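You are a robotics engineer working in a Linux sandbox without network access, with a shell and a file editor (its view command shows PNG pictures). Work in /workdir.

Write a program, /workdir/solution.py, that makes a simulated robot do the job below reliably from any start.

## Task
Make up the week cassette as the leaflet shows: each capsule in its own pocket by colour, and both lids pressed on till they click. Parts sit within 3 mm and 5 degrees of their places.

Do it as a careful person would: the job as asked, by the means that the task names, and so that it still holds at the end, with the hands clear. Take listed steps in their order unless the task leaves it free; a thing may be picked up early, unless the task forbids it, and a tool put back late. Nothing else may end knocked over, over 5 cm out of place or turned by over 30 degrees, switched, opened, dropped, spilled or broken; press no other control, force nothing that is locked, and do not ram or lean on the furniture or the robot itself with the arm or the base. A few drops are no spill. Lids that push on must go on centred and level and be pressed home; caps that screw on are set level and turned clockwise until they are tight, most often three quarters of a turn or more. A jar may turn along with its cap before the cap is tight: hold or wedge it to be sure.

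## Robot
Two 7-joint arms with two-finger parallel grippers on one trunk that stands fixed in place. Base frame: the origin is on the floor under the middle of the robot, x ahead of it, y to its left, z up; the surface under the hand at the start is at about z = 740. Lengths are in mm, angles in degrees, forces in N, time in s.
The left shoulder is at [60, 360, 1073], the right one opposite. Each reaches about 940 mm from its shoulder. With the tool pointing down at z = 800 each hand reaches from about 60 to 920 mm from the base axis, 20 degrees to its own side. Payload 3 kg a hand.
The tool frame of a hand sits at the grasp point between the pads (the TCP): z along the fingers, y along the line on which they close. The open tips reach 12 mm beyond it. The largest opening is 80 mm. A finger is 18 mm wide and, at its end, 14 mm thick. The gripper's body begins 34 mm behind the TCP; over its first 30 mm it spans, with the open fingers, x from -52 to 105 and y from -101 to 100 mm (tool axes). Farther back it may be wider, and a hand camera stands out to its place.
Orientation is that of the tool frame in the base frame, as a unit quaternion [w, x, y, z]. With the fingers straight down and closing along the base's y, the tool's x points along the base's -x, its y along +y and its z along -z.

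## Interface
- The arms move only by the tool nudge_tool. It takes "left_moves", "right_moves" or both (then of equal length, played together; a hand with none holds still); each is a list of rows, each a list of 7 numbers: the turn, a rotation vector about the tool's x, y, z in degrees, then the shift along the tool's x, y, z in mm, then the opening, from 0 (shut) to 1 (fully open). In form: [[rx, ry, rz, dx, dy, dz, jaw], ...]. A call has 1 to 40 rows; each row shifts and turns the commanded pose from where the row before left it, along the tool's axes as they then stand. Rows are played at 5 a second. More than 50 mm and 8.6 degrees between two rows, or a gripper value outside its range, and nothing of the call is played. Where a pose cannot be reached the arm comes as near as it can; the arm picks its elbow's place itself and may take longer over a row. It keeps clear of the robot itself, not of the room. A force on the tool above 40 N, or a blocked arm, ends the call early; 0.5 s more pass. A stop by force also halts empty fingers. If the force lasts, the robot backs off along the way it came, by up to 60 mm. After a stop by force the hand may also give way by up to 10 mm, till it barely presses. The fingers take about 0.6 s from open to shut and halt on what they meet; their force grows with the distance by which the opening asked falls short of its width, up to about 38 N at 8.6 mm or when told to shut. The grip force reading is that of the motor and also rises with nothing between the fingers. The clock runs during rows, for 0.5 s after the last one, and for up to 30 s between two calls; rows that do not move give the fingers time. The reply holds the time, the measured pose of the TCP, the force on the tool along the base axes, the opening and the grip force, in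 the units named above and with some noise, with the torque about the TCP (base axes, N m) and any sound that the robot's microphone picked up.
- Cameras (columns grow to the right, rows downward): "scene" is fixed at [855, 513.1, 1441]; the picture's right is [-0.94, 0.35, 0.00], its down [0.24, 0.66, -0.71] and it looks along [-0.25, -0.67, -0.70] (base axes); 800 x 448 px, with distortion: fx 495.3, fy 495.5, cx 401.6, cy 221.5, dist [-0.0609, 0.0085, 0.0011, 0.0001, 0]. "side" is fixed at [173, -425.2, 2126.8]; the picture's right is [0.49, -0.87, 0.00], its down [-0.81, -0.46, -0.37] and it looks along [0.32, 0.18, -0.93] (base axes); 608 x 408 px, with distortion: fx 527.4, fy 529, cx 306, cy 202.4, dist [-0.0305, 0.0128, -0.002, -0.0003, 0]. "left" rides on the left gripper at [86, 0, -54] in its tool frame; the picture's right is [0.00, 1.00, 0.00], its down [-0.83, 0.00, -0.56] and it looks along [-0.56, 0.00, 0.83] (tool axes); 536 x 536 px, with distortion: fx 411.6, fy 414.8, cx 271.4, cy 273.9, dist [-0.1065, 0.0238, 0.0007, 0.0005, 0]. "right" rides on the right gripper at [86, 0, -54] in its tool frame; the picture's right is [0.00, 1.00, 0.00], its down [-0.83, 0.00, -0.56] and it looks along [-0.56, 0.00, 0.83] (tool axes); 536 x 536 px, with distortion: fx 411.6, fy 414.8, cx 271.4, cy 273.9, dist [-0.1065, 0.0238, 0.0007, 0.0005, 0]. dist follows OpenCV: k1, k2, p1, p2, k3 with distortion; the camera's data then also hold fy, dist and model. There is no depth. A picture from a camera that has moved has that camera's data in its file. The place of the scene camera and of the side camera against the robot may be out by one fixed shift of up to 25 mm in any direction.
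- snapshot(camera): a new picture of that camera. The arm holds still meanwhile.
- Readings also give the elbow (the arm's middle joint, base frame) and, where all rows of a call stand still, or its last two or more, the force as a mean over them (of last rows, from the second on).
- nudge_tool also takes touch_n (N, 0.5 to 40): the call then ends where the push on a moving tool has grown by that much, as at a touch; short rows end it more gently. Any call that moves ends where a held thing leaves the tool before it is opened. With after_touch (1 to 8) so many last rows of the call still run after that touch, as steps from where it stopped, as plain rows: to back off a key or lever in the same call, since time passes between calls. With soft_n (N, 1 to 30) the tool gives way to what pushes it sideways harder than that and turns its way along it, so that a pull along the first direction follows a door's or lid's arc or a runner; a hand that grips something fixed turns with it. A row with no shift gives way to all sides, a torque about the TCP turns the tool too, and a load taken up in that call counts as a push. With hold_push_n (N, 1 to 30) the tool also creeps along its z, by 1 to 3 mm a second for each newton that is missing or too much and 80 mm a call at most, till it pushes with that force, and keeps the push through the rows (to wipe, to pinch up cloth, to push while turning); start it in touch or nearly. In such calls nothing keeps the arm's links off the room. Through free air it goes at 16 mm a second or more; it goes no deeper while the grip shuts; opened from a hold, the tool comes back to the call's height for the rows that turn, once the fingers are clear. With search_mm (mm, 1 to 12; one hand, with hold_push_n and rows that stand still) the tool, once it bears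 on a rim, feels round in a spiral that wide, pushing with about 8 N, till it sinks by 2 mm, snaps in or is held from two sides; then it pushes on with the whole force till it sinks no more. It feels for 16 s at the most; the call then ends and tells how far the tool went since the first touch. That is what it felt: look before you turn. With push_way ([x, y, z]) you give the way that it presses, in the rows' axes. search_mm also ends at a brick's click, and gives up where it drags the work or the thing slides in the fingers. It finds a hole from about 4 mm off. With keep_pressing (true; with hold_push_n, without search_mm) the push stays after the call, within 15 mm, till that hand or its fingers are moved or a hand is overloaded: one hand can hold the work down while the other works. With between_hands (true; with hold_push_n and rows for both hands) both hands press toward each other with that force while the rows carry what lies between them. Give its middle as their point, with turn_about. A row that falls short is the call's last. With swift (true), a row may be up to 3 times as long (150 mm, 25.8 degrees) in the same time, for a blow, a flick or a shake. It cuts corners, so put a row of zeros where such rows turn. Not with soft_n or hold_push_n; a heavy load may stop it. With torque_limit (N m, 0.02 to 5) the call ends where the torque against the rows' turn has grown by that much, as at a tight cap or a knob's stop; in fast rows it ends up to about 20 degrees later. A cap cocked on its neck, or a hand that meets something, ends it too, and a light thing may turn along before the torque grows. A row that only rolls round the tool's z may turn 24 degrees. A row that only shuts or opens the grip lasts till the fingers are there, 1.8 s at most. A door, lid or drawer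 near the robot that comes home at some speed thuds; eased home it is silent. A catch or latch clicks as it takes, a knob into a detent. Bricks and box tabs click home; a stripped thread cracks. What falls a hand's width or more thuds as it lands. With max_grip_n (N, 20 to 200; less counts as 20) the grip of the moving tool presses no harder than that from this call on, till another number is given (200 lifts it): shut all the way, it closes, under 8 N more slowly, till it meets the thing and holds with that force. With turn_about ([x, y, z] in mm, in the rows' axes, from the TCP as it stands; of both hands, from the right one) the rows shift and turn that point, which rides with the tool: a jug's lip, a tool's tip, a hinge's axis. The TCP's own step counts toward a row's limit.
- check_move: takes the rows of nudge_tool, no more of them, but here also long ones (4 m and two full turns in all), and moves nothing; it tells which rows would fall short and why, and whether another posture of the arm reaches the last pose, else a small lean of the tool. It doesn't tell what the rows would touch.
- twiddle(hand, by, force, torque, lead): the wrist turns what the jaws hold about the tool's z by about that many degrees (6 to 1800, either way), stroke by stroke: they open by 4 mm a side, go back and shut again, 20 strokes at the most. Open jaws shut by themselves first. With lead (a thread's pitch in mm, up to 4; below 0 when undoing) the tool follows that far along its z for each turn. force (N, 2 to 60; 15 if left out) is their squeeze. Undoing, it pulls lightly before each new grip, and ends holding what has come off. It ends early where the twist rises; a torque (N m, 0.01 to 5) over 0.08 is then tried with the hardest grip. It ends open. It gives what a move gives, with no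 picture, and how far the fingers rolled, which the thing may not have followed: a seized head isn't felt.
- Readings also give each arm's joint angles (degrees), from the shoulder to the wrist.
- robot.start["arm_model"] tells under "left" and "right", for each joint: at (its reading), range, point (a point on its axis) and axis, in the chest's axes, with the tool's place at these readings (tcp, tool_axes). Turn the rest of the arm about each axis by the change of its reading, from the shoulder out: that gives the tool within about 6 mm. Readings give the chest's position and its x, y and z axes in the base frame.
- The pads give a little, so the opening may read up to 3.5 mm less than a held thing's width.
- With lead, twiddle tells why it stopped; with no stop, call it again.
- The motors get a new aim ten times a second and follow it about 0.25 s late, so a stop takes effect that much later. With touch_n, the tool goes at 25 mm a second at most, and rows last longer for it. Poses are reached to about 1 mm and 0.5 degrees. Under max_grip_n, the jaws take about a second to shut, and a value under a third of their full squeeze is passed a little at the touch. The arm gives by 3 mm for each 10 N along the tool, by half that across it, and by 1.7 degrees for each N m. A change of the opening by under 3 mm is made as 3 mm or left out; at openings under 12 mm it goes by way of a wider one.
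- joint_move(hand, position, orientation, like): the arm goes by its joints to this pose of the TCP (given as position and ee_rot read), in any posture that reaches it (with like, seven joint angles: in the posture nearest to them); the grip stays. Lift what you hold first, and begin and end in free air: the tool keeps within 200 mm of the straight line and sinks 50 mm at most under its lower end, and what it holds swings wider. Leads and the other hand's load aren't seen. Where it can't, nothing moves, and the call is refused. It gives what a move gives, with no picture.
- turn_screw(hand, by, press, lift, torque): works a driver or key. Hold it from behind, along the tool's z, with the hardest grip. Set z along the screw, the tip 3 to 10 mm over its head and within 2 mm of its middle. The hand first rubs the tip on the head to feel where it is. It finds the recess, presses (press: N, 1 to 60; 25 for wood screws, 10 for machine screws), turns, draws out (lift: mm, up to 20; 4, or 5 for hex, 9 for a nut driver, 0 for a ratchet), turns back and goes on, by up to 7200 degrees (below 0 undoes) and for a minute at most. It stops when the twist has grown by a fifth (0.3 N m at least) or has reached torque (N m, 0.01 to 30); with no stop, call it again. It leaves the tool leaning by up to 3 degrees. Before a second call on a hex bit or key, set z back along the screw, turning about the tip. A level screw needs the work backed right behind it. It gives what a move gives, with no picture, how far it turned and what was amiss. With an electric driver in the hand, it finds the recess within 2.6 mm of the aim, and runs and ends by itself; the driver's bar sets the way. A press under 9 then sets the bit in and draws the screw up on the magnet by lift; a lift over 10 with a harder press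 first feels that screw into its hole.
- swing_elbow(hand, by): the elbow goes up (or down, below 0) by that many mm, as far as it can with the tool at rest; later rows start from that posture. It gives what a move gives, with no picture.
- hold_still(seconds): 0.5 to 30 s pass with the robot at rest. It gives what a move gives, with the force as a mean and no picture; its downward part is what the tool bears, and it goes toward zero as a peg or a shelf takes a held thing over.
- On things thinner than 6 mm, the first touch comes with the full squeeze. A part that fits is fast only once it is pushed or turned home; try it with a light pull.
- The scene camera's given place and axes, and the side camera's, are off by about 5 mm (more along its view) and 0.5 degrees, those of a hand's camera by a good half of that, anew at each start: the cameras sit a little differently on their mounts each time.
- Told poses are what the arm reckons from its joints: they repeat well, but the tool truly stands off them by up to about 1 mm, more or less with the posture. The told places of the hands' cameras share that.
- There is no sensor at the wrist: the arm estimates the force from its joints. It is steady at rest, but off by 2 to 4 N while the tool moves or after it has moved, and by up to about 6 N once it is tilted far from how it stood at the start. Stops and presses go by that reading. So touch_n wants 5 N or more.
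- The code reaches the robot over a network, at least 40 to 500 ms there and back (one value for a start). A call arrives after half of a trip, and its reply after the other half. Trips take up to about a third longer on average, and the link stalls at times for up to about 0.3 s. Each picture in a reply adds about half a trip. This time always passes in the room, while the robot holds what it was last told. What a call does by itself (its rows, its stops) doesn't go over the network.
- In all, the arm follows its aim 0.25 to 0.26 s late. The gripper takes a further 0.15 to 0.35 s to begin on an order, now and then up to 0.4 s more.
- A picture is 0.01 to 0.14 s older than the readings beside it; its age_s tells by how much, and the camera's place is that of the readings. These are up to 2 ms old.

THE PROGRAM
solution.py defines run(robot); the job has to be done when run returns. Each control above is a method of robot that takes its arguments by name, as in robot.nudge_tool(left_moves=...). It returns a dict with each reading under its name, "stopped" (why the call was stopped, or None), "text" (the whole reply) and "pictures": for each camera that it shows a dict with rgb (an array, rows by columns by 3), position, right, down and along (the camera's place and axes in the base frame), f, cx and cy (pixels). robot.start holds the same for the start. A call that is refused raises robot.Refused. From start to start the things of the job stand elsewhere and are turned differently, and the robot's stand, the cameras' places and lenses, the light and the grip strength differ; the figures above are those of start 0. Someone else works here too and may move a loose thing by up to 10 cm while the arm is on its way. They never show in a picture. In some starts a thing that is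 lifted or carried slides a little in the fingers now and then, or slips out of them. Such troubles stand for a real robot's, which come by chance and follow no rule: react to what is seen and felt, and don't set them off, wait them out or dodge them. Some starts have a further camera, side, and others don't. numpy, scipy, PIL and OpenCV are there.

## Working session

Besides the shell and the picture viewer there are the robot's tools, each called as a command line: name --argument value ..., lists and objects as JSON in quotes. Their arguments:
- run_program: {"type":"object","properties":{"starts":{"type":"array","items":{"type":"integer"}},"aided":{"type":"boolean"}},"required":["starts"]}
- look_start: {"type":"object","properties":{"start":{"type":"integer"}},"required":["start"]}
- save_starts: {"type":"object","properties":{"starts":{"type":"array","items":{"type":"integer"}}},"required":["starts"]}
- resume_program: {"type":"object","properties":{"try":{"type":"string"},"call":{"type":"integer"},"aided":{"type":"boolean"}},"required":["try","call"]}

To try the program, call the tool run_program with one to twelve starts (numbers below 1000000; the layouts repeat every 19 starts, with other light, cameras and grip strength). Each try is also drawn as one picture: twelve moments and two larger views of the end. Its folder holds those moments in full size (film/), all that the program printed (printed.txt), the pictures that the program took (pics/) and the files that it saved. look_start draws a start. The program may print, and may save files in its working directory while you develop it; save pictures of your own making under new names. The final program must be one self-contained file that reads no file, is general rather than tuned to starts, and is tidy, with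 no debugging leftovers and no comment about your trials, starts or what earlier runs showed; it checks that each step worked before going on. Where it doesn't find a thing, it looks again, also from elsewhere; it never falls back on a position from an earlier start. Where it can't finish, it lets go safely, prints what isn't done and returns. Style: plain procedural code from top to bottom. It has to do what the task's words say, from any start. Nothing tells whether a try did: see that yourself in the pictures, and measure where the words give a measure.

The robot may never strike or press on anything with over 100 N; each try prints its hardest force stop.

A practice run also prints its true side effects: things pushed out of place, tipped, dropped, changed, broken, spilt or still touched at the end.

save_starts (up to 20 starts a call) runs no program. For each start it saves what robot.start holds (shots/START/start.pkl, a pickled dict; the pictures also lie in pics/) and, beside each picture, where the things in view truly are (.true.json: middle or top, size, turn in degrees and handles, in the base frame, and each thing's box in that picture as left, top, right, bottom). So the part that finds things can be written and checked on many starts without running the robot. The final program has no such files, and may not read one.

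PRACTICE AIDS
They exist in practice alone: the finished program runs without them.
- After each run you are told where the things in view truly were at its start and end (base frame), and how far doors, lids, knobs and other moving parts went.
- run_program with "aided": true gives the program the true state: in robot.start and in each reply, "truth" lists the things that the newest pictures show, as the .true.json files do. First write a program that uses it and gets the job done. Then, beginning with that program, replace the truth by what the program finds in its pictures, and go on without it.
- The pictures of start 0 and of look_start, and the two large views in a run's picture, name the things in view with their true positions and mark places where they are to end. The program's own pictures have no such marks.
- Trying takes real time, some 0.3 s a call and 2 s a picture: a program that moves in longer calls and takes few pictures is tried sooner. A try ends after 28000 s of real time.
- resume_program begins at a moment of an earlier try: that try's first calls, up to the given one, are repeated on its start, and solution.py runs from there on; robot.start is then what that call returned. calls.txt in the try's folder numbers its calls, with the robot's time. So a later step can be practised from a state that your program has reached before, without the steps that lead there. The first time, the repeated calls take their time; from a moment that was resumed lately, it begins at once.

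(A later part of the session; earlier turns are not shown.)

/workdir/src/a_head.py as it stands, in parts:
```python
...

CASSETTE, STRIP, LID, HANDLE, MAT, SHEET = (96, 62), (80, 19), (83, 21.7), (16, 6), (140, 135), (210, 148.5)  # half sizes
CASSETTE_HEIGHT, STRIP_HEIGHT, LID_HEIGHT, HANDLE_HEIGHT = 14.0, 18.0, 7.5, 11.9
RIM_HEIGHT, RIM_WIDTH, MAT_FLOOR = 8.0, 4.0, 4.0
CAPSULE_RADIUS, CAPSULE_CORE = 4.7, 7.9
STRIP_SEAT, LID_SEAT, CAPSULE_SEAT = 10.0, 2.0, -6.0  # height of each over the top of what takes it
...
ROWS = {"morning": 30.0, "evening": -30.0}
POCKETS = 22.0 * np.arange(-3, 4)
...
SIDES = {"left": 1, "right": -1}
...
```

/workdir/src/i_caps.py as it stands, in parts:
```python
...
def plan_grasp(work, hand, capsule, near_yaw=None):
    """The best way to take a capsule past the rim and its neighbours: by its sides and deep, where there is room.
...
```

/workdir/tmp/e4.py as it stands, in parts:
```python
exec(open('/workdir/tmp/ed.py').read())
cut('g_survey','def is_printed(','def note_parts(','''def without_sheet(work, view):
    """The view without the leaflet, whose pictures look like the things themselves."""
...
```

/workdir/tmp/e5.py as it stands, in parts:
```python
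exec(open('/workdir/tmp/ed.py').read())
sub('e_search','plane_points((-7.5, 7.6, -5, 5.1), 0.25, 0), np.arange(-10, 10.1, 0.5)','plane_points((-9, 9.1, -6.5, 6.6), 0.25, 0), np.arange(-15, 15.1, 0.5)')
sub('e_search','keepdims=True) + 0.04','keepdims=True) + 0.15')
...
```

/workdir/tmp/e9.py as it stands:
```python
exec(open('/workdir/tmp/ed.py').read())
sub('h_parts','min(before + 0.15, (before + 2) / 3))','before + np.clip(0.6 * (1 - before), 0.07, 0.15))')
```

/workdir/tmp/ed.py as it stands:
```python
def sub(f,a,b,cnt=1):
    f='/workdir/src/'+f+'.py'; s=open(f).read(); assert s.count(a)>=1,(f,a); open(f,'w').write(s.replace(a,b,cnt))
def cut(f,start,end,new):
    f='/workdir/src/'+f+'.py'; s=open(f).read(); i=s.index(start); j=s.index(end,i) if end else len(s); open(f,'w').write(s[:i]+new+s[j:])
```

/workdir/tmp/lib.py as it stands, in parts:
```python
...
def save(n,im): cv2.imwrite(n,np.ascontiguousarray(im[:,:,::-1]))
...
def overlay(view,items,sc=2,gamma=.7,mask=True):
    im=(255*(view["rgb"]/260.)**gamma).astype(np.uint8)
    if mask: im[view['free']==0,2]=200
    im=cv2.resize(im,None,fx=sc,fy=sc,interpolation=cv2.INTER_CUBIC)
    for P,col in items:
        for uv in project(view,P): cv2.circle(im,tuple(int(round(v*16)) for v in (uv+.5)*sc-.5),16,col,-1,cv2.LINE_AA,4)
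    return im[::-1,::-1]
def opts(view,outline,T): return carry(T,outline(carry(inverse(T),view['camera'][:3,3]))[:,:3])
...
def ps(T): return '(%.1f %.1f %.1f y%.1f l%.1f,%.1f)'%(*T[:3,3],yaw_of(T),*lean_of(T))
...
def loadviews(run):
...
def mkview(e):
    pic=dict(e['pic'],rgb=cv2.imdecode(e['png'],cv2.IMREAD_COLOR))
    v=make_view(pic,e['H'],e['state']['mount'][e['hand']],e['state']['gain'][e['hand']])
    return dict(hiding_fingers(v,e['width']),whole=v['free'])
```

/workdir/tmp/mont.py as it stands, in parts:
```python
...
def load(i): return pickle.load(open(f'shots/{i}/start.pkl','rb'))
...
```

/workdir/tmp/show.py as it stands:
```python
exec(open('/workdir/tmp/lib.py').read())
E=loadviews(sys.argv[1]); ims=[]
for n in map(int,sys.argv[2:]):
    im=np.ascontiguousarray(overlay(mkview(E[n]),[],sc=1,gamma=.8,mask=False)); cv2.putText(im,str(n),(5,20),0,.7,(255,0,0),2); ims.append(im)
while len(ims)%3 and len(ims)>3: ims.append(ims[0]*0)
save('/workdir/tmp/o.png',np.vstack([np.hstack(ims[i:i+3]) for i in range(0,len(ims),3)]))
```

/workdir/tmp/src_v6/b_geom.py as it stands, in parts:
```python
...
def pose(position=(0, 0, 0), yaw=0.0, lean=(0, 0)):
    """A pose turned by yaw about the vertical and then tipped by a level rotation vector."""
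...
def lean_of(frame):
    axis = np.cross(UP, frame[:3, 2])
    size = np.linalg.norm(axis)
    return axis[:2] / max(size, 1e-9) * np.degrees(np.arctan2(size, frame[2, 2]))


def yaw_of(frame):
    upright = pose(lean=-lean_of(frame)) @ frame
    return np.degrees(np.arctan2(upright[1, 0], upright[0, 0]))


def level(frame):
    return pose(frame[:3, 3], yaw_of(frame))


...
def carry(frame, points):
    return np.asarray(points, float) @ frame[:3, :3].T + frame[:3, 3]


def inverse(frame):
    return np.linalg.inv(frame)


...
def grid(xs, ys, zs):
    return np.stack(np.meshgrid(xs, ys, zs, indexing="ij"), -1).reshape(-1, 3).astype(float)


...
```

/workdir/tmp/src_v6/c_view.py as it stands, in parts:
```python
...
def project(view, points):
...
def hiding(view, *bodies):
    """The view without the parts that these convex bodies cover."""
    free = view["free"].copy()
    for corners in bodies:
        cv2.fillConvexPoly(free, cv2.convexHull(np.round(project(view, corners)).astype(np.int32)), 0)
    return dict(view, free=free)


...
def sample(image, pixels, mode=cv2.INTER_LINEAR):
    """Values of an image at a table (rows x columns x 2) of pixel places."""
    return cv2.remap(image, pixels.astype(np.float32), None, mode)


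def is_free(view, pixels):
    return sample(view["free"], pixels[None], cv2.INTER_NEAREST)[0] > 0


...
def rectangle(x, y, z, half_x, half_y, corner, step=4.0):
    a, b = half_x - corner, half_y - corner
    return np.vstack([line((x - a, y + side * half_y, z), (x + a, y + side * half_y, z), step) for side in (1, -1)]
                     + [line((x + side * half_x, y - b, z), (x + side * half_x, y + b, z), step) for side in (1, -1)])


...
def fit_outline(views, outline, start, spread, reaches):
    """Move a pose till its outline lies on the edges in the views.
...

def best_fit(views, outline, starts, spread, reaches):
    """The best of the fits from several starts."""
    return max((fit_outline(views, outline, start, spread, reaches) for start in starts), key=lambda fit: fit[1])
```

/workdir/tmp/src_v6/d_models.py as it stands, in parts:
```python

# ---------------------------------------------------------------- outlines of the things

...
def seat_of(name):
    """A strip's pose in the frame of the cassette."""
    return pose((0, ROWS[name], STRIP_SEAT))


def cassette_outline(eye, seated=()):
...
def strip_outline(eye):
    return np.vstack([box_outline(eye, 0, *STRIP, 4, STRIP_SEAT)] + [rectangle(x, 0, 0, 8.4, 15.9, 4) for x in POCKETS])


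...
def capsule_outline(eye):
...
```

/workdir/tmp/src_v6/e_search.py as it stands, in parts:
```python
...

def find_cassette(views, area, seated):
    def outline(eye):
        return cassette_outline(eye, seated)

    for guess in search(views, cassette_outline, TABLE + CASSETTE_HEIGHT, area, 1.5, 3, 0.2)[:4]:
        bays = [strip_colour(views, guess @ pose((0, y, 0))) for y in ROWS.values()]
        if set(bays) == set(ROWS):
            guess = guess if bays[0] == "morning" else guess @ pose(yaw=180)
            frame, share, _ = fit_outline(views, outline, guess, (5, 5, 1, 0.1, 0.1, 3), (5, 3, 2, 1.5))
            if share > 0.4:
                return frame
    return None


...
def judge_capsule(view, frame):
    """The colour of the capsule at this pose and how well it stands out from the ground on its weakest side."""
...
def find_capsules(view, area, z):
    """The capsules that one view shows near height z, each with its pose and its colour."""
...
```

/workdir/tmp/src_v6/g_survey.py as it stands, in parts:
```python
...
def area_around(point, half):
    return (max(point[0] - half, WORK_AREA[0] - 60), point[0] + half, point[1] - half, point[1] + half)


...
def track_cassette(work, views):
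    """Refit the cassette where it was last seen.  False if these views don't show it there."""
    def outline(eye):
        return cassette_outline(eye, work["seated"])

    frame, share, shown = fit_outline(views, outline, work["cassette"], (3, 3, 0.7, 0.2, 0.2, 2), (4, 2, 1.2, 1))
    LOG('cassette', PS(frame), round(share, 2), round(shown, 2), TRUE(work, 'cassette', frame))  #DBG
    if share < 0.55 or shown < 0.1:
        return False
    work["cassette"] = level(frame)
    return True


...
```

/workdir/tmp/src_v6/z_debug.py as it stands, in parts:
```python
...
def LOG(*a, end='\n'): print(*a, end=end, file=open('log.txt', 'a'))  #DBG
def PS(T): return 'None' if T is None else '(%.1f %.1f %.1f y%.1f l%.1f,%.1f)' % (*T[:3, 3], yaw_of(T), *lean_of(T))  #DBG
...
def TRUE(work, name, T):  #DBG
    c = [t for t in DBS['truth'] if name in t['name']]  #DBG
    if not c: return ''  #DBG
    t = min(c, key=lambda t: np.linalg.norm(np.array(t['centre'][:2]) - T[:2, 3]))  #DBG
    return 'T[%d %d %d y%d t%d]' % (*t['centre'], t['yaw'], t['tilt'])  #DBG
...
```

View /workdir/tmp/o.png

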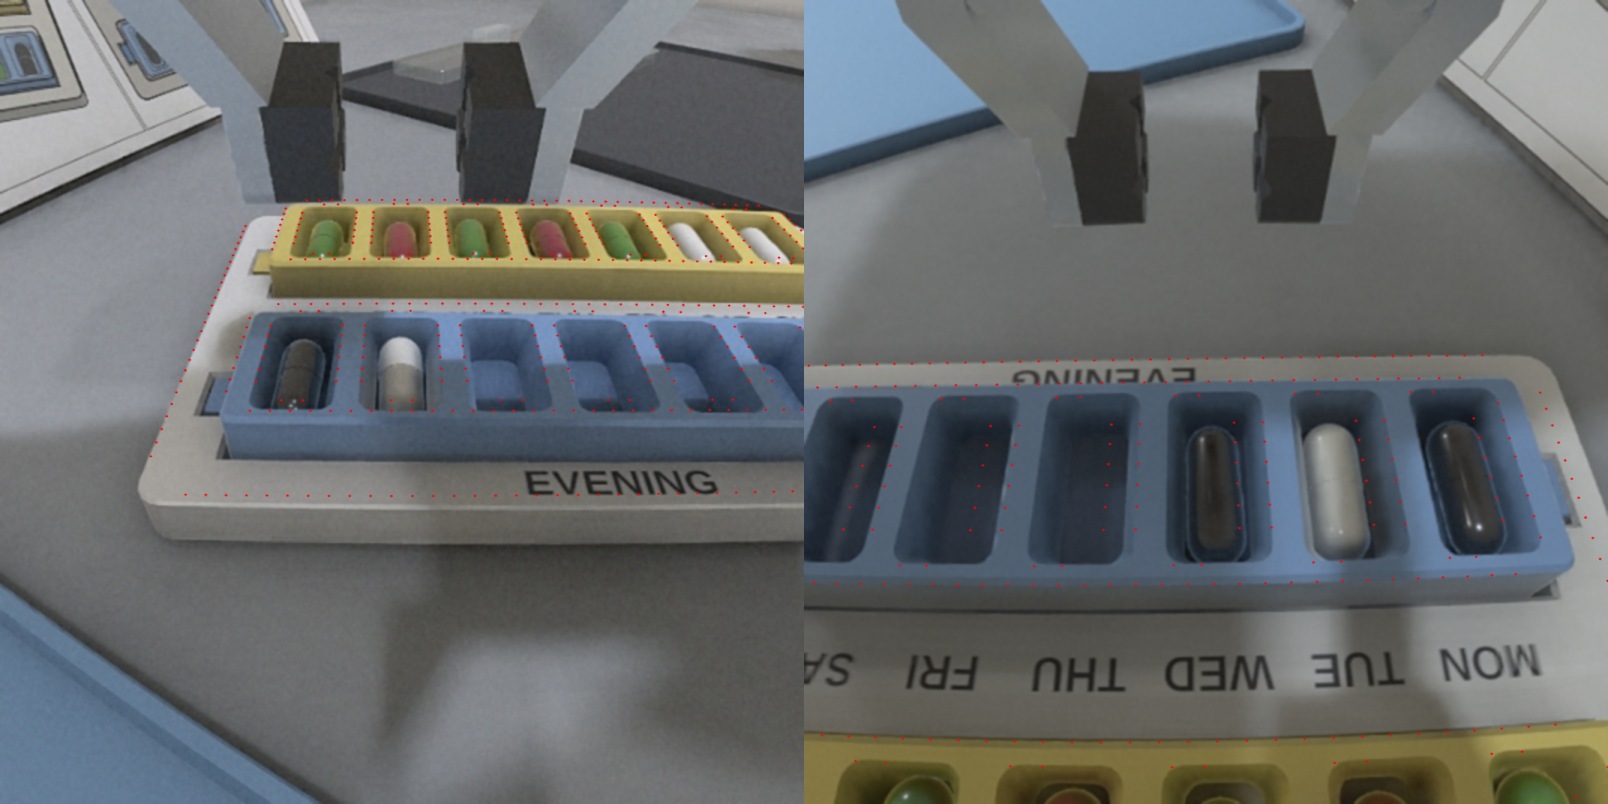

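```bash
cd /workdir; cat > tmp/n4.py <<'EOF'
exec(open('/workdir/tmp/lib.py').read())
import re
run=sys.argv[1]; E=loadviews(run); log=open(f'/workdir/runs/{run}/log.txt').read()
for m in re.finditer(r'#(\d+) cassette \((\S+) (\S+) (\S+) y(\S+) l\S+\) (\S+)',log):
    e=E[int(m.group(1))]; print(m.group(1),e['hand'][0],'%4.0f z%3.0f l%2.0f'%(yaw_of(e['H']),e['H'][2,3],np.linalg.norm(lean_of(e['H']))),*m.groups()[1:],end=' | ')
print()
for h in SIDES: print(h,(e['state']['mount'][h]-e['state']['told'][h])[:3,3])
EOF
python3 tmp/n4.py 023_start45;  python3 tmp/n4.py 023_start44
```

```text
16 r   69 z839 l 0 677.3 -115.2 753.9 159.2 0.88 | 25 r   69 z840 l 0 676.8 -114.9 753.9 159.4 0.86 | 28 r   69 z801 l 0 676.3 -115.9 754.7 159.9 0.9 | 29 r   70 z805 l 0 676.2 -115.6 754.5 159.9 0.92 | 34 r   70 z802 l 0 676.2 -115.5 754.9 159.6 0.92 | 35 r   70 z805 l 0 676.6 -115.4 754.7 159.9 0.9 | 38 r   70 z800 l 0 676.6 -115.4 754.6 159.6 0.91 | 39 r   70 z805 l 0 676.6 -115.2 754.6 159.8 0.89 | 42 l -110 z803 l 6 677.0 -112.1 756.7 159.1 0.51 | 52 r   69 z804 l 0 676.5 -115.4 754.7 159.8 0.92 | 53 r   70 z805 l 0 676.8 -115.0 754.4 159.7 0.91 | 54 r   70 z804 l 0 676.2 -115.2 754.7 159.0 0.91 | 55 r   69 z804 l 0 676.5 -114.7 753.8 159.1 0.92 | 58 r   69 z800 l 0 676.8 -115.6 754.4 159.4 0.83 | 59 r   70 z804 l 0 676.8 -115.2 754.3 159.6 0.87 | 62 l -110 z799 l 0 676.3 -114.6 754.2 156.4 0.62 | 63 l -114 z804 l 0 675.4 -112.2 754.3 158.9 0.81 | 66 l -111 z801 l 0 675.6 -110.1 754.1 160.4 0.95 | 67 l -110 z804 l 0 675.2 -111.1 754.4 159.7 0.96 | 70 l -110 z799 l 0 675.4 -109.9 754.0 160.5 0.94 | 71 l -109 z803 l 0 675.3 -110.8 754.4 159.9 0.94 | 74 r   69 z800 l 0 676.9 -113.8 754.5 160.2 0.76 | 75 r   70 z805 l 0 676.1 -115.5 754.8 159.1 0.9 | 76 r   69 z805 l 0 676.0 -115.3 755.1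 159.0 0.9 | 77 r   69 z805 l 0 677.2 -114.7 753.7 159.1 0.98 | 80 l -111 z806 l12 675.4 -111.9 753.8 159.2 0.98 | 81 l -111 z818 l15 675.6 -112.1 754.3 159.5 0.92 | 84 l -110 z804 l 6 675.5 -111.9 753.8 159.3 0.95 | 85 l   69 z803 l 0 674.4 -111.2 753.2 159.7 0.84 | 95 r   69 z805 l 0 677.2 -115.3 754.3 159.2 0.95 | 96 r   70 z804 l 0 677.4 -115.6 754.7 159.2 0.96 | 97 r   69 z805 l 0 677.4 -115.1 754.0 159.2 0.99 | 98 r   69 z805 l 0 677.3 -115.8 754.7 159.2 0.94 | 103 l -111 z801 l 0 678.1 -111.5 757.1 159.9 0.64 | 104 l -110 z807 l 0 675.9 -111.4 754.6 159.5 0.88 | 107 l -110 z801 l 0 675.9 -111.8 754.1 159.6 0.88 | 108 l -111 z804 l 0 675.8 -111.1 754.4 159.6 0.89 | 113 l -110 z800 l 0 676.0 -111.5 754.4 159.6 0.94 | 114 l -111 z805 l 0 675.6 -112.1 754.2 159.6 0.78 | 115 l -110 z804 l 0 675.5 -112.2 754.3 159.6 0.73 | 118 l -111 z800 l 0 676.3 -111.5 754.0 159.7 0.94 | 119 l -110 z805 l 0 676.3 -110.6 754.3 159.6 0.84 | 120 r   70 z804 l 0 678.7 -111.8 754.4 159.2 0.73 | 121 r   69 z805 l 0 678.8 -112.3 754.6 159.1 0.74 | 122 r   69 z805 l 0 678.4 -112.5 754.2 159.1 0.58 | 123 r   69 z805 l 0 677.8 -115.2 754.1 159.1 0.95 | 
left [ 3.35 -1.14  0.58]
right [-3.12  0.44  0.2 ]
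16 r  118 z840 l 0 666.6 -182.9 755.0 -152.6 0.93 | 32 r  118 z841 l 0 666.4 -182.9 755.4 -152.5 0.99 | 35 r  118 z802 l 0 666.0 -182.3 755.3 -152.3 0.95 | 36 r  118 z806 l 0 666.0 -182.8 755.6 -152.5 0.89 | 39 r  118 z801 l 0 666.0 -181.9 755.3 -152.4 0.89 | 40 r  118 z805 l 0 665.8 -182.0 755.5 -152.4 0.94 | 43 r  118 z800 l 0 666.0 -182.0 755.4 -152.4 0.92 | 44 r  117 z806 l 0 666.2 -182.7 755.5 -152.5 0.87 | 49 r  117 z801 l 0 666.4 -183.1 755.6 -152.5 0.95 | 50 r  117 z806 l 0 666.3 -182.9 755.5 -152.4 0.95 | 51 r  118 z806 l 1 666.3 -182.8 755.7 -152.5 0.86 | 52 r  117 z806 l 0 666.4 -182.0 755.7 -151.7 0.82 | 55 r  118 z801 l 0 666.7 -182.1 755.4 -152.2 0.91 | 56 r  117 z805 l 0 666.6 -182.2 755.4 -151.8 0.85 | 61 r  118 z802 l 0 667.1 -182.6 755.5 -152.1 0.93 | 62 r  118 z806 l 0 666.7 -182.7 755.5 -151.9 0.95 | 65 l  -62 z804 l12 664.0 -181.2 754.6 -151.9 0.97 | 66 l  -62 z818 l15 664.1 -181.0 754.6 -152.0 0.96 | 69 r  118 z801 l 0 665.9 -181.7 755.4 -151.9 0.86 | 70 r  118 z806 l 0 666.4 -183.0 755.4 -152.3 1.0 | 73 l  -62 z805 l12 665.8 -185.0 754.4 -152.0 0.72 | 74 l  -62 z820 l15 665.9 -185.0 754.6 -151.8 0.77 | 75 l  -62 z818 l15 665.9 -184.9 754.4 -151.8 0.78 | 76 l  -62 z819 l15 666.4 -185.2 754.4 -152.5 0.84 | 77 l  -62 z820 l15 667.9 -185.0 754.4 -152.8 0.8 | 78 l  -63 z820 l15 669.2 -184.5 754.4 -153.0 0.83 | 79 l  -63 z819 l15 670.2 -183.9 754.2 -153.3 0.8 | 80 l  -63 z819 l15 671.5 -183.3 754.4 -153.6 0.86 | 83 r  116 z800 l 0 669.9 -182.9 753.5 -153.5 0.54 | 93 r  117 z805 l 0 673.0 -179.5 755.2 -153.8 0.92 | 94 r  116 z805 l 0 673.5 -180.1 755.7 -153.8 0.89 | 95 r  116 z806 l 0 673.5 -179.8 755.1 -153.5 0.91 | 96 r  117 z805 l 0 673.7 -179.9 755.5 -153.4 0.89 | 99 r  116 z801 l 0 673.5 -180.2 755.5 -153.8 0.98 | 100 r  116 z806 l 0 673.7 -179.8 755.3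 -153.4 0.93 | 101 r  117 z806 l 0 673.5 -180.1 755.4 -153.4 0.88 | 104 l  -63 z804 l 6 671.1 -178.8 754.5 -153.6 0.98 | 105 l  -64 z840 l 0 671.3 -179.2 754.6 -153.7 0.94 | 108 l  -64 z803 l 6 671.1 -178.6 754.7 -153.6 0.98 | 109 l  -64 z841 l 0 671.3 -179.2 754.6 -153.7 0.98 | 112 l  -64 z802 l 0 671.1 -179.0 754.6 -153.6 0.99 | 113 l  -64 z840 l 0 671.3 -179.2 754.7 -153.7 1.0 | 116 l  -64 z800 l 0 671.3 -178.7 754.6 -153.7 1.0 | 117 l  -64 z819 l 0 671.1 -179.2 754.5 -153.7 1.0 | 118 r  116 z804 l 1 673.2 -179.8 755.0 -153.8 0.93 | 119 r  116 z805 l 0 673.7 -180.1 755.7 -153.8 0.88 | 120 r  116 z806 l 0 673.3 -179.9 755.1 -153.6 0.92 | 121 r  116 z805 l 0 673.8 -179.9 755.5 -153.5 0.9 | 
left [ 4.12 -0.1  -4.41]
right [-1.55  0.02 -1.58]
```

```bash
cd /workdir; cat > tmp/n5.py <<'EOF'
exec(open('/workdir/tmp/lib.py').read())
import re
from multiprocessing import Pool
def one(run):
    E=loadviews(run); log=open(f'/workdir/runs/{run}/log.txt').read(); out=[]
    for m in re.finditer(r'#(\d+) cassette \((\S+) (\S+) (\S+) y(\S+) l\S+\) (\S+)',log):
        n=int(m.group(1)); e=E[n]; v=mkview(e); C=e['state']['cassette']; st=e['state']['seated']|({'morning'} if len(e['state']['seated'])==0 else set())
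        if len(e['state']['filled'])==0 and e['width']>30: continue
        if e['width']<12: v=hiding(v,carry(v['hand'],grid((-16,16),(-6,6),(-15,-3))))
        o=lambda eye:cassette_outline(eye,st); t=time.time()
        F=[fit_outline([v],o,C@pose((x,y,0)),(3,3,.7,.2,.2,2),(4,2,1.2,1)) for x,y in [(0,0)]+[(x,y) for x in (0,-4,4) for y in (0,-4,4) if x or y]]
        T=[t for t in e['truth'] if 'cassette' in t['name']][0]
        out.append(dict(run=run,n=n,hand=e['hand'],F=F,T=np.array(T['centre']),t=time.time()-t))
    return out
R=sum(Pool(2).map(one,['023_start%d'%i for i in range(38,50)]),[])
pickle.dump(R,open('/workdir/tmp/track.pkl','wb'))
print(len(R),np.mean([r['t'] for r in R]))
for run in sorted({r['run'] for r in R}):
    s=run[4:]
    for h in SIDES:
        rs=[r for r in R if r['run']==run and r['hand']==h]
        if not rs: continue
        B=[max(r['F'],key=lambda f:f[1]) for r in rs]; d=np.array([b[0][:2,3]-r['T'][:2] for b,r in zip(B,rs)]); med=np.median(d,0)
        d0=np.array([r['F'][0][0][:2,3]-r['T'][:2] for r in rs]); e0=np.linalg.norm(d0-med,axis=1); e=np.linalg.norm(d-med,axis=1)
        s+=' | %s n%d off %s single: max %.1f n>1.7:%d minshare %.2f multi: max %.1f n:%d minshare %.2f'%(h[0],len(rs),med.round(1),e0.max(),(e0>1.7).sum(),min(r['F'][0][1] for r in rs),e.max(),(e>1.7).sum(),min(b[1] for b in B))
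    print(s)
EOF
python3 tmp/n5.py
```

```text
449 0.21122914486313715
start38 | l n12 off [-0.7  0.2] single: max 0.8 n>1.7:0 minshare 0.90 multi: max 0.8 n:0 minshare 0.90 | r n22 off [-0.1  0.7] single: max 0.9 n>1.7:0 minshare 0.82 multi: max 1.0 n:0 minshare 0.82
start39 | l n28 off [-1.6  1.6] single: max 1.0 n>1.7:0 minshare 0.82 multi: max 1.0 n:0 minshare 0.82 | r n6 off [0.1 1. ] single: max 0.9 n>1.7:0 minshare 0.88 multi: max 0.9 n:0 minshare 0.88
start40 | l n12 off [-0.2 -0.2] single: max 1.3 n>1.7:0 minshare 0.94 multi: max 4.1 n:1 minshare 0.94 | r n22 off [-0.6 -0.4] single: max 1.0 n>1.7:0 minshare 0.93 multi: max 1.0 n:0 minshare 0.93
start41 | l n12 off [-0.5  1.2] single: max 1.6 n>1.7:0 minshare 0.85 multi: max 1.8 n:1 minshare 0.86 | r n23 off [0.1 0.2] single: max 0.9 n>1.7:0 minshare 0.90 multi: max 1.0 n:0 minshare 0.91
start42 | l n28 off [-1.  -1.3] single: max 1.4 n>1.7:0 minshare 0.88 multi: max 1.4 n:0 minshare 0.88 | r n6 off [0.4 0.9] single: max 0.8 n>1.7:0 minshare 0.92 multi: max 0.8 n:0 minshare 0.92
start43 | l n32 off [ 2.1 -0.6] single: max 0.9 n>1.7:0 minshare 0.90 multi: max 0.9 n:0 minshare 0.90 | r n4 off [-0.3 -0.5] single: max 0.8 n>1.7:0 minshare 0.98 multi: max 0.8 n:0 minshare 0.98
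start44 | l n18 off [-0.7  1.2] single: max 5.0 n>1.7:8 minshare 0.70 multi: max 0.9 n:0 minshare 0.94 | r n28 off [1.5 0.1] single: max 4.8 n>1.7:1 minshare 0.55 multi: max 1.2 n:0 minshare 0.82
start45 | l n20 off [-0.4  3.5] single: max 2.5 n>1.7:2 minshare 0.52 multi: max 4.0 n:3 minshare 0.79 | r n24 off [ 0.7 -0.4] single: max 4.1 n>1.7:3 minshare 0.58 multi: max 1.0 n:0 minshare 0.83
start46 | l n16 off [1.9 0.4] single: max 0.7 n>1.7:0 minshare 0.85 multi: max 0.7 n:0 minshare 0.85 | r n18 off [-0.1 -0.4] single: max 1.0 n>1.7:0 minshare 0.88 multi: max 1.0 n:0 minshare 0.88
start47 | l n2 off [-0.9  1.1] single: max 0.2 n>1.7:0 minshare 0.88 multi: max 0.2 n:0 minshare 0.88 | r n44 off [ 0.6 -0.1] single: max 0.7 n>1.7:0 minshare 0.83 multi: max 0.7 n:0 minshare 0.83
start48 | l n34 off [-0.3 -1.8] single: max 1.0 n>1.7:0 minshare 0.92 multi: max 1.0 n:0 minshare 0.92 | r n2 off [-0.8  0.7] single: max 0.5 n>1.7:0 minshare 0.83 multi: max 0.4 n:0 minshare 0.83
start49 | l n4 off [-0.6 -0.1] single: max 0.9 n>1.7:0 minshare 0.96 multi: max 0.9 n:0 minshare 0.96 | r n32 off [-0.7  0.1] single: max 0.9 n>1.7:0 minshare 0.91 multi: max 1.0 n:0 minshare 0.92
```

```bash
cd /workdir; cat > tmp/n6.py <<'EOF'
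exec(open('/workdir/tmp/lib.py').read())
R=pickle.load(open('/workdir/tmp/track.pkl','rb')); marg=[]
for run in sorted({r['run'] for r in R}):
    for h in SIDES:
        rs=[r for r in R if r['run']==run and r['hand']==h]
        if not rs: continue
        B=[max(r['F'],key=lambda f:f[1]) for r in rs]; med=np.median([b[0][:2,3]-r['T'][:2] for b,r in zip(B,rs)],0)
        for r in rs:
            D=[(f[1],f[0][:2,3]-r['T'][:2]-med,yaw_of(f[0]),f[2]) for f in r['F']]
            good=max([d for d in D if np.linalg.norm(d[1])<1.7],key=lambda d:d[0],default=(0,0,0,0)); bad=max([d for d in D if np.linalg.norm(d[1])>=1.7],key=lambda d:d[0],default=(0,0,0,0))
            marg.append(good[0]-bad[0])
            if good[0]-bad[0]<.04: print(run,r['n'],h,'good %.2f'%good[0],good[1],'bad %.2f'%bad[0],bad[1],'%.1f %.1f shown %.2f'%(good[2],bad[2],bad[3]))
print(np.percentile(marg,[1,5,10,25,50]))
EOF
python3 tmp/n6.py
```

```text
023_start38 73 left good 0.95 [-0.26  0.5 ] bad 0.94 [2.89 4.56] -127.7 -127.8 shown 0.49
023_start38 55 right good 0.82 [-0.51  0.77] bad 0.79 [ 2.82 -1.8 ] -127.4 -127.3 shown 0.55
023_start38 91 right good 0.91 [ 0.42 -0.17] bad 0.89 [-2.68 -4.21] -127.7 -127.7 shown 0.43
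023_start39 54 left good 0.91 [-0.29 -0.61] bad 0.90 [-0.59 -1.62] 159.6 159.7 shown 0.45
023_start39 83 right good 0.88 [ 0.35 -0.15] bad 0.85 [ 5.24 -1.98] 158.8 158.9 shown 0.75
023_start40 69 left good 0.94 [0.2  0.02] bad 0.92 [-1.87  4.7 ] -65.9 -66.0 shown 0.46
023_start40 70 left good 0.94 [ 0.06 -0.27] bad 0.92 [-2.02  4.38] -65.9 -66.0 shown 0.45
023_start40 71 left good 0.94 [-0.22 -1.29] bad 0.94 [-2.3   3.36] -65.9 -65.9 shown 0.45
023_start41 52 left good 0.89 [0.89 1.33] bad 0.95 [1.27 1.27] -99.8 -99.8 shown 0.79
023_start41 66 right good 0.98 [-0.76  0.32] bad 0.97 [-1.65  0.46] -99.4 -99.4 shown 0.47
023_start41 99 right good 0.91 [-0.29  0.16] bad 0.89 [-3.05  0.56] -99.6 -99.5 shown 0.44
023_start42 59 left good 0.94 [-0.4  -0.04] bad 0.91 [0.63 2.97] 162.4 162.5 shown 0.73
023_start42 81 right good 0.93 [ 0.2  -0.79] bad 0.90 [-0.78 -3.88] 162.6 162.6 shown 0.76
023_start43 35 left good 0.90 [0.22 0.13] bad 0.86 [5.5  0.08] 2.2 2.3 shown 0.73
023_start44 51 right good 0.86 [-0.21  0.13] bad 0.86 [ 1.01 -2.22] -152.5 -152.4 shown 0.78
023_start44 52 right good 0.82 [-0.06  0.85] bad 0.80 [ 1.78 -2.62] -151.7 -151.8 shown 0.79
023_start44 96 right good 0.89 [0.2  0.01] bad 0.86 [4.74 2.35] -153.4 -153.5 shown 0.47
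023_start44 121 right good 0.90 [0.36 0.01] bad 0.87 [-4.32 -2.2 ] -153.5 -153.5 shown 0.48
023_start45 70 left good 0.94 [-0.2   1.52] bad 0.92 [-0.16  1.78] 160.5 160.3 shown 0.46
023_start45 85 left good 0.84 [-1.22  0.22] bad 0.98 [ 3.4  -1.56] 159.7 159.7 shown 0.44
023_start45 114 left good 0.78 [-0.05 -0.62] bad 0.79 [1.51 3.72] 159.6 159.5 shown 0.62
023_start45 115 left good 0.73 [-0.06 -0.76] bad 0.81 [-0.7  -2.37] 159.6 159.6 shown 0.60
023_start45 59 right good 0.87 [0.11 0.2 ] bad 0.83 [ 4.89 -1.6 ] 159.6 159.5 shown 0.79
023_start49 71 left good 0.96 [-0.23 -0.01] bad 0.93 [0.81 4.97] -102.0 -102.0 shown 0.45
[0.   0.04 0.06 0.09 0.12]
```

```bash
cd /workdir; cat > tmp/n7.py <<'EOF'
exec(open('/workdir/tmp/lib.py').read())
R=pickle.load(open('/workdir/tmp/track.pkl','rb')); M={}
def ring(g): return np.vstack([rectangle(x,y,STRIP_SEAT,8.4+g,15.9+g,4+g,3.)[:,:3] for x in POCKETS for y in ROWS.values()])
def outer(g): return np.vstack([rectangle(0,y,STRIP_SEAT,80+g,19+g,4+g,3.)[:,:3] for y in ROWS.values()])
def pair(v,F,A,B):
    a,b=project(v,carry(F,A)),project(v,carry(F,B)); ok=is_free(v,a)&is_free(v,b)
    return np.log(sample(v['rgb'],a[ok][None])[0]),np.log(sample(v['rgb'],b[ok][None])[0])
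def scores(v,F,share):
    a,b=pair(v,F,ring(1.3),ring(-1.3)); d=(a-b).mean(1)
    out=dict(share=share,pol=np.clip(d,-.2,.2).mean()*5,ab=np.clip(np.abs(d),0,.2).mean()*5)
    a2,b2=pair(v,F,ring(1.),ring(2.4)); out['flat']=-np.clip(np.linalg.norm(a2-b2,axis=1),0,.2).mean()*5
    out['pol+flat']=out['pol']+out['flat']; out['all']=out['pol+flat']+share; out['sp']=share+out['pol']
    return out
for run in sorted({r['run'] for r in R}):
    E=loadviews(run)
    for h in SIDES:
        rs=[r for r in R if r['run']==run and r['hand']==h]
        if not rs: continue
        B=[max(r['F'],key=lambda f:f[1]) for r in rs]; med=np.median([b[0][:2,3]-r['T'][:2] for b,r in zip(B,rs)],0)
        for r in rs:
            e=E[r['n']]; v=mkview(e)
            if e['width']<12: v=hiding(v,carry(v['hand'],grid((-16,16),(-6,6),(-15,-3))))
            D=[(scores(v,f[0],f[1]),np.linalg.norm(f[0][:2,3]-r['T'][:2]-med)) for f in r['F']]
            for k in D[0][0]:
                g=max([d[0][k] for d in D if d[1]<2.1],default=-9); b=max([d[0][k] for d in D if d[1]>=2.1],default=-9)
                M.setdefault(k,[]).append((g-b,g,max(D,key=lambda d:d[0][k])[1],run[-2:],r['n']))
for k,m in M.items():
    a=np.array([x[:3] for x in m]); print(k,'margin pct',np.percentile(a[:,0],[0,1,5,25,50]),'good',np.percentile(a[:,1],[0,1,5,50]),'err',np.percentile(a[:,2],[50,95,99,100]),[x[3:] for x in sorted(m)[:3]])
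EOF
python3 tmp/n7.py
```

```text
share margin pct [-0.14  0.01  0.04  0.09  0.12] good [0.73 0.82 0.87 0.95] err [0.42 0.99 1.67 4.08] [('45', 85), ('45', 115), ('45', 114)]
pol margin pct [-0.91  0.13  0.18  0.25  0.29] good [0.05 0.9  0.92 0.98] err [0.43 1.01 1.37 3.74] [('45', 85), ('41', 101), ('45', 81)]
ab margin pct [-0.17 -0.01  0.    0.03  0.05] good [0.79 0.92 0.94 0.98] err [0.44 1.71 4.22 4.36] [('45', 85), ('48', 73), ('45', 115)]
flat margin pct [-0.57 -0.18 -0.14 -0.08 -0.04] good [-0.82 -0.46 -0.43 -0.35] err [3.4  5.56 6.79 9.69] [('45', 85), ('41', 77), ('45', 54)]
pol+flat margin pct [-1.32  0.02  0.13  0.2   0.26] good [-0.78  0.49  0.53  0.63] err [0.43 1.02 1.57 4.45] [('45', 85), ('39', 85), ('45', 55)]
all margin pct [-1.46  0.23  0.29  0.37  0.44] good [0.06 1.35 1.43 1.58] err [0.43 0.98 1.38 3.74] [('45', 85), ('45', 115), ('45', 114)]
sp margin pct [-1.06  0.25  0.32  0.4   0.47] good [0.89 1.74 1.81 1.93] err [0.42 0.98 1.38 3.74] [('45', 85), ('45', 115), ('45', 114)]
```

```bash
cd /workdir; cat > tmp/e10.py <<'EOF'
exec(open('/workdir/tmp/ed.py').read())
cut('c_view','\ndef best_fit','# ---------------------------------------------------------------- outlines','') if 0 else None
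sub('e_search','def find_cassette(','''def relief(views, strips):
    """How surely the pockets of strips at these poses lie darker than their rims, from -1 to 1."""
    rims, walls = (np.vstack([rectangle(x, 0, 0, *np.add(POCKET, grow), 4 + grow, 3.0) for x in POCKETS])[:, :3]
                   for grow in (1.3, -1.3))
    steps = []
    for view in views:
        for strip in strips:
            pixels = np.array([project(view, carry(strip, points)) for points in (rims, walls)])
            rim, wall = np.log(sample(view["rgb"], pixels)).mean(axis=2)
            steps += list((rim - wall)[is_free(view, pixels[0]) & is_free(view, pixels[1])])
    return np.clip(5 * np.array(steps), -1, 1).mean() if steps else 0.0


def find_cassette(''')
sub('d_models','rectangle(x, 0, 0, 8.4, 15.9, 4)','rectangle(x, 0, 0, *POCKET, 4)')
cut('a_head','CASSETTE, STRIP, LID,','CASSETTE_HEIGHT, STRIP','''CASSETTE, STRIP, POCKET, LID, HANDLE = (96, 62), (80, 19), (8.4, 15.9), (83, 21.7), (16, 6)  # half sizes
MAT, SHEET = (140, 135), (210, 148.5)
''')
cut('g_survey','    frame, share, shown = fit_outline(views, outline, work["cassette"]','    work["cassette"] = level(frame)','''    def merit(fit):
        return fit[1] + relief(views, [fit[0] @ seat_of(name) for name in work["seated"]])

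    starts = [work["cassette"] @ pose(shift) for shift in grid((0, -4, 4), (0, -4, 4), 0)]
    fits = [fit_outline(views, outline, start, (3, 3, 0.7, 0.2, 0.2, 2), (4, 2, 1.2, 1)) for start in starts]
    frame, share, shown = max(fits, key=merit)
    LOG('cassette', PS(frame), round(share, 2), round(shown, 2), 'pol', round(merit((frame, 0)), 2), 'first', round(merit(fits[0]), 2), TRUE(work, 'cassette', frame))  #DBG
    if share < 0.65 or shown < 0.1 or work["seated"] and merit((frame, share)) < 1.25:
        return False
''')
EOF
python3 tmp/e10.py; cat > tmp/n8.py <<'EOF'
exec(open('/workdir/tmp/lib.py').read())
ims=[]
for a in sys.argv[1:]:
    run,n,x,y=a.split(':'); E=loadviews(run); n=int(n); e=E[n]; v=mkview(e)
    c=min(e['state']['capsules'],key=lambda c:np.hypot(c['pose'][0,3]-float(x),c['pose'][1,3]-float(y)))['pose']
    f,sh,_=fit_outline([v],capsule_outline,c,(3,3,.1,.01,.1,8),(5,3,1.5)); print(ps(c),ps(f),sh,judge_capsule(v,f),[ps(k['pose']) for k in find_capsules(v,area_around(c[:3,3],40),747)])
    im=overlay(v,[(opts(v,capsule_outline,c),(255,0,0)),(opts(v,capsule_outline,f),(255,255,0))],sc=4,gamma=.7,mask=False)
    u=(536-project(v,c[:3,3]))*4; im=np.pad(im,((200,200),(200,200),(0,0))); ims.append(im[int(u[1]):int(u[1])+400,int(u[0]):int(u[0])+400])
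save('/workdir/tmp/o.png',np.hstack(ims))
EOF
python3 tmp/n8.py 023_start43:80:551:49 023_start43:81:551:49 023_start47:86:626:217 023_start49:76:566:34
```

```text
(550.3 50.4 744.7 y20.2 l0.0,0.0) (551.8 47.1 744.7 y19.8 l0.0,-0.0) 1.0 ('black', np.float64(-0.26261378710698247)) []
(550.3 50.4 744.7 y20.2 l0.0,0.0) (552.1 47.2 744.7 y18.7 l0.0,-0.0) 1.0 ('black', np.float64(-0.16221180612865527)) []
(626.6 217.0 744.7 y-1.4 l-0.0,-0.0) (628.0 220.3 744.7 y7.6 l0.0,-0.0) 0.65 ('black', np.float64(-0.499060203100756)) []
(566.4 34.2 744.7 y100.8 l0.0,0.0) (566.0 34.2 744.7 y100.4 l0.0,0.0) 0.9 ('green', np.float64(0.09688512737591581)) ['(574.8 31.0 747.0 y90.5 l-0.0,0.0)']
```

View /workdir/tmp/o.png

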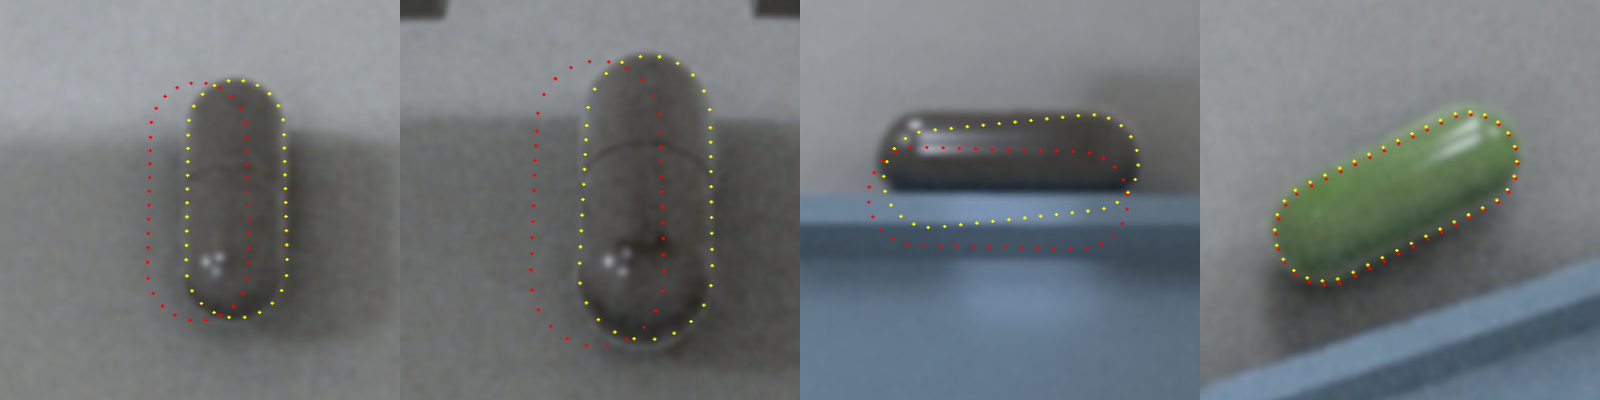

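```bash
cd /workdir; cat > tmp/n9.py <<'EOF'
exec(open('/workdir/tmp/lib.py').read())
from multiprocessing import Pool
def one(run):
    E=loadviews(run); out=[]
    for n,e in E.items():
        if e['width']<30: continue
        v=None
        for t in e['truth']:
            if t['name'].split()[0] in ('black','calcium') and t['centre'][2]<752:
                v=v or mkview(e); c=pose(t['centre'],t['yaw'])
                if np.linalg.norm(v['camera'][:3,3]-c[:3,3])>380 or not is_free(v,project(v,carry(c,grid((-18,18),(-12,12),0)))).all(): continue
                f,sh,_=best_fit([v],capsule_outline,[c@pose((0,y,0)) for y in (0,2.5,-2.5)],(3,3,.1,.01,.1,8),(4,2,1.5))
                if sh<.85: continue
                rim = capsule_outline(carry(inverse(f), v["camera"][:3, 3]))[:, :3]; axis = np.clip(rim, -CAPSULE_CORE, CAPSULE_CORE) * (1, 0, 0)
                i,o=(np.median(sample(v['rgb'],project(v, carry(f, axis + s * (rim - axis)))[None])[0],axis=0) for s in (0.6, 1.5))
                out.append((t['name'][0],t['centre'][2]>747,np.log(i.mean()/o.mean()),i.mean(),o.mean(),run,n))
    return out
runs=[os.path.basename(d) for p in ('015','016','018','020','023') for d in glob.glob('/workdir/runs/%s_*'%p)]
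R=sum(Pool(2).map(one,runs),[])
for c in 'bc':
    for m in (0,1):
        a=np.array([r[2:5] for r in R if r[0]==c and r[1]==m])
        if len(a): print(c,'mat' if m else 'table',len(a),'ratio',np.percentile(a[:,0],[0,1,10,50,90,99,100]),'abs',np.percentile(a[:,1],[0,1,50,99,100]).round(),'ground',np.percentile(a[:,2],[0,1,50,99,100]).round())
EOF
python3 tmp/n9.py; python3 - <<'EOF'
import cv2,numpy as np
ims=[cv2.resize(cv2.imread(f'/workdir/shots/{n}/pics/000_scene.png'),(320,179),interpolation=cv2.INTER_AREA) for n in range(20)]
cv2.imwrite('/workdir/tmp/o.png',np.vstack([np.hstack(ims[i:i+5]) for i in range(0,20,5)]))
EOF
```

```text
b table 41 ratio [-1.2  -1.18 -1.12 -0.88 -0.53 -0.3  -0.25] abs [ 31.  32.  41.  99. 106.] ground [ 56.  57. 101. 141. 142.]
b mat 945 ratio [-1.32 -1.18 -1.06 -0.9  -0.61 -0.32 -0.1 ] abs [26. 29. 42. 58. 70.] ground [ 38.  48. 102. 148. 167.]
c table 15 ratio [0.06 0.11 0.42 0.55 0.68 0.69 0.7 ] abs [143. 144. 179. 196. 196.] ground [ 82.  82. 102. 151. 156.]
c mat 705 ratio [0.06 0.18 0.39 0.55 0.67 0.82 1.02] abs [ 88.  95. 151. 204. 224.] ground [ 45.  50.  88. 133. 157.]
```

View /workdir/tmp/o.png

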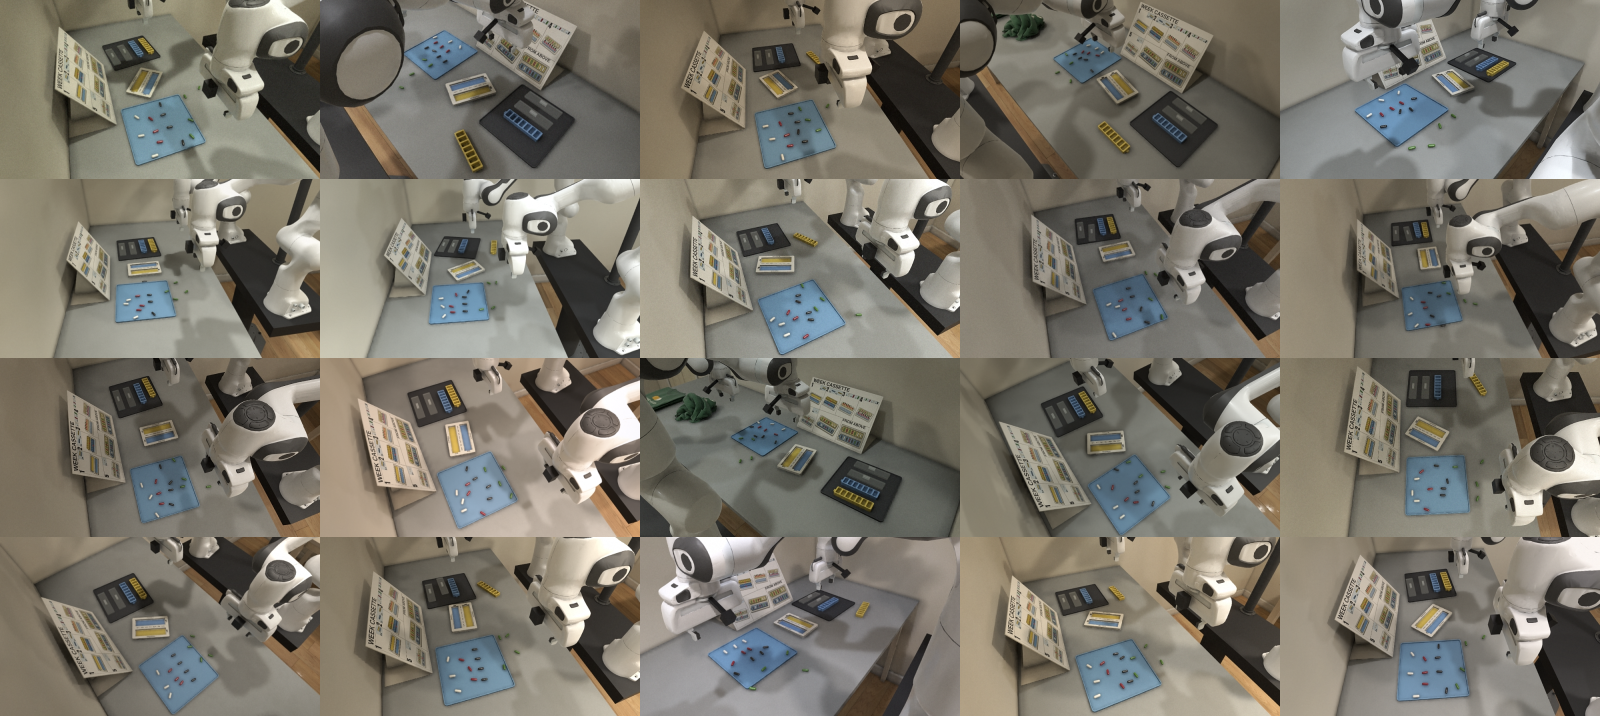

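```bash
cd /workdir; cat > tmp/n10.py <<'EOF'
exec(open('/workdir/tmp/lib.py').read())
E=loadviews('023_start47')
for n in (86,100,101,116):
    w=dict(E[n]['state'],shoulder={h: np.array([60., 360. * SIDES[h], 1073.]) for h in SIDES})
    print(n,ps(w['mat']),[(c['colour'],ps(c['pose'])) for c in w['capsules']],ps(E[n]['H']),[(h,ps(m)) for h,m in w['misses']])
    c=w['capsules'][0]
    for h in SIDES:
        cost,g,o,d=plan_grasp(w,h,c); print('  ',h,round(cost,1),ps(inverse(c['pose'])@g),o,d)
EOF
python3 tmp/n10.py; python3 tmp/show.py 023_start47 100 101 116
```

```text
86 (664.4 75.2 748.2 y0.1 l0.0,-0.0) [('black', '(626.6 217.0 744.7 y-1.4 l-0.0,-0.0)')] (628.8 222.3 826.6 y88.1 l4.4,-4.0) []
   left 15.2 (0.0 6.0 8.6 y-90.0 l0.0,0.0) 34.2 3.8
   right 27.6 (-0.8 5.2 11.1 y90.0 l4.4,-4.1) 34.2 1.6516837114802683
100 (666.4 77.7 748.0 y0.0 l0.0,0.0) [('black', '(626.4 218.6 744.7 y-0.2 l0.0,0.0)')] (626.7 224.0 824.7 y-90.0 l-0.1,-0.0) [('right', '(626.6 217.0 744.7 y88.1 l0.0,0.0)')]
   left 15.2 (-0.0 6.0 8.6 y-90.0 l-0.0,-0.0) 34.2 3.8
   right 31.7 (1.7 5.2 10.8 y90.0 l4.3,-4.2) 34.2 2.1903010122020303
101 (666.4 77.7 748.0 y0.0 l0.0,0.0) [('black', '(626.4 218.6 744.7 y-0.2 l0.0,0.0)')] (624.4 224.2 777.7 y-90.0 l-0.1,-0.0) [('right', '(626.6 217.0 744.7 y88.1 l0.0,0.0)')]
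   left 15.2 (-0.0 6.0 8.6 y-90.0 l-0.0,-0.0) 34.2 3.8
   right 31.7 (1.7 5.2 10.8 y90.0 l4.3,-4.2) 34.2 2.1903010122020303
116 (667.1 77.4 748.1 y-0.3 l-0.0,-0.0) [('black', '(635.3 217.3 744.7 y2.5 l-0.0,-0.0)')] (635.0 218.2 783.5 y-147.6 l-2.8,-11.8) [('right', '(626.6 217.0 744.7 y88.1 l0.0,0.0)'), ('left', '(626.4 218.6 744.7 y-103.3 l0.0,0.0)')]
   left 59.6 (1.0 0.2 14.3 y-150.0 l-3.4,-11.5) 26.3 -1.3909298409153734
   right 96.0 (0.1 1.6 15.4 y75.0 l13.5,-14.7) 33.66162805536728 -1.6504703064200157
```

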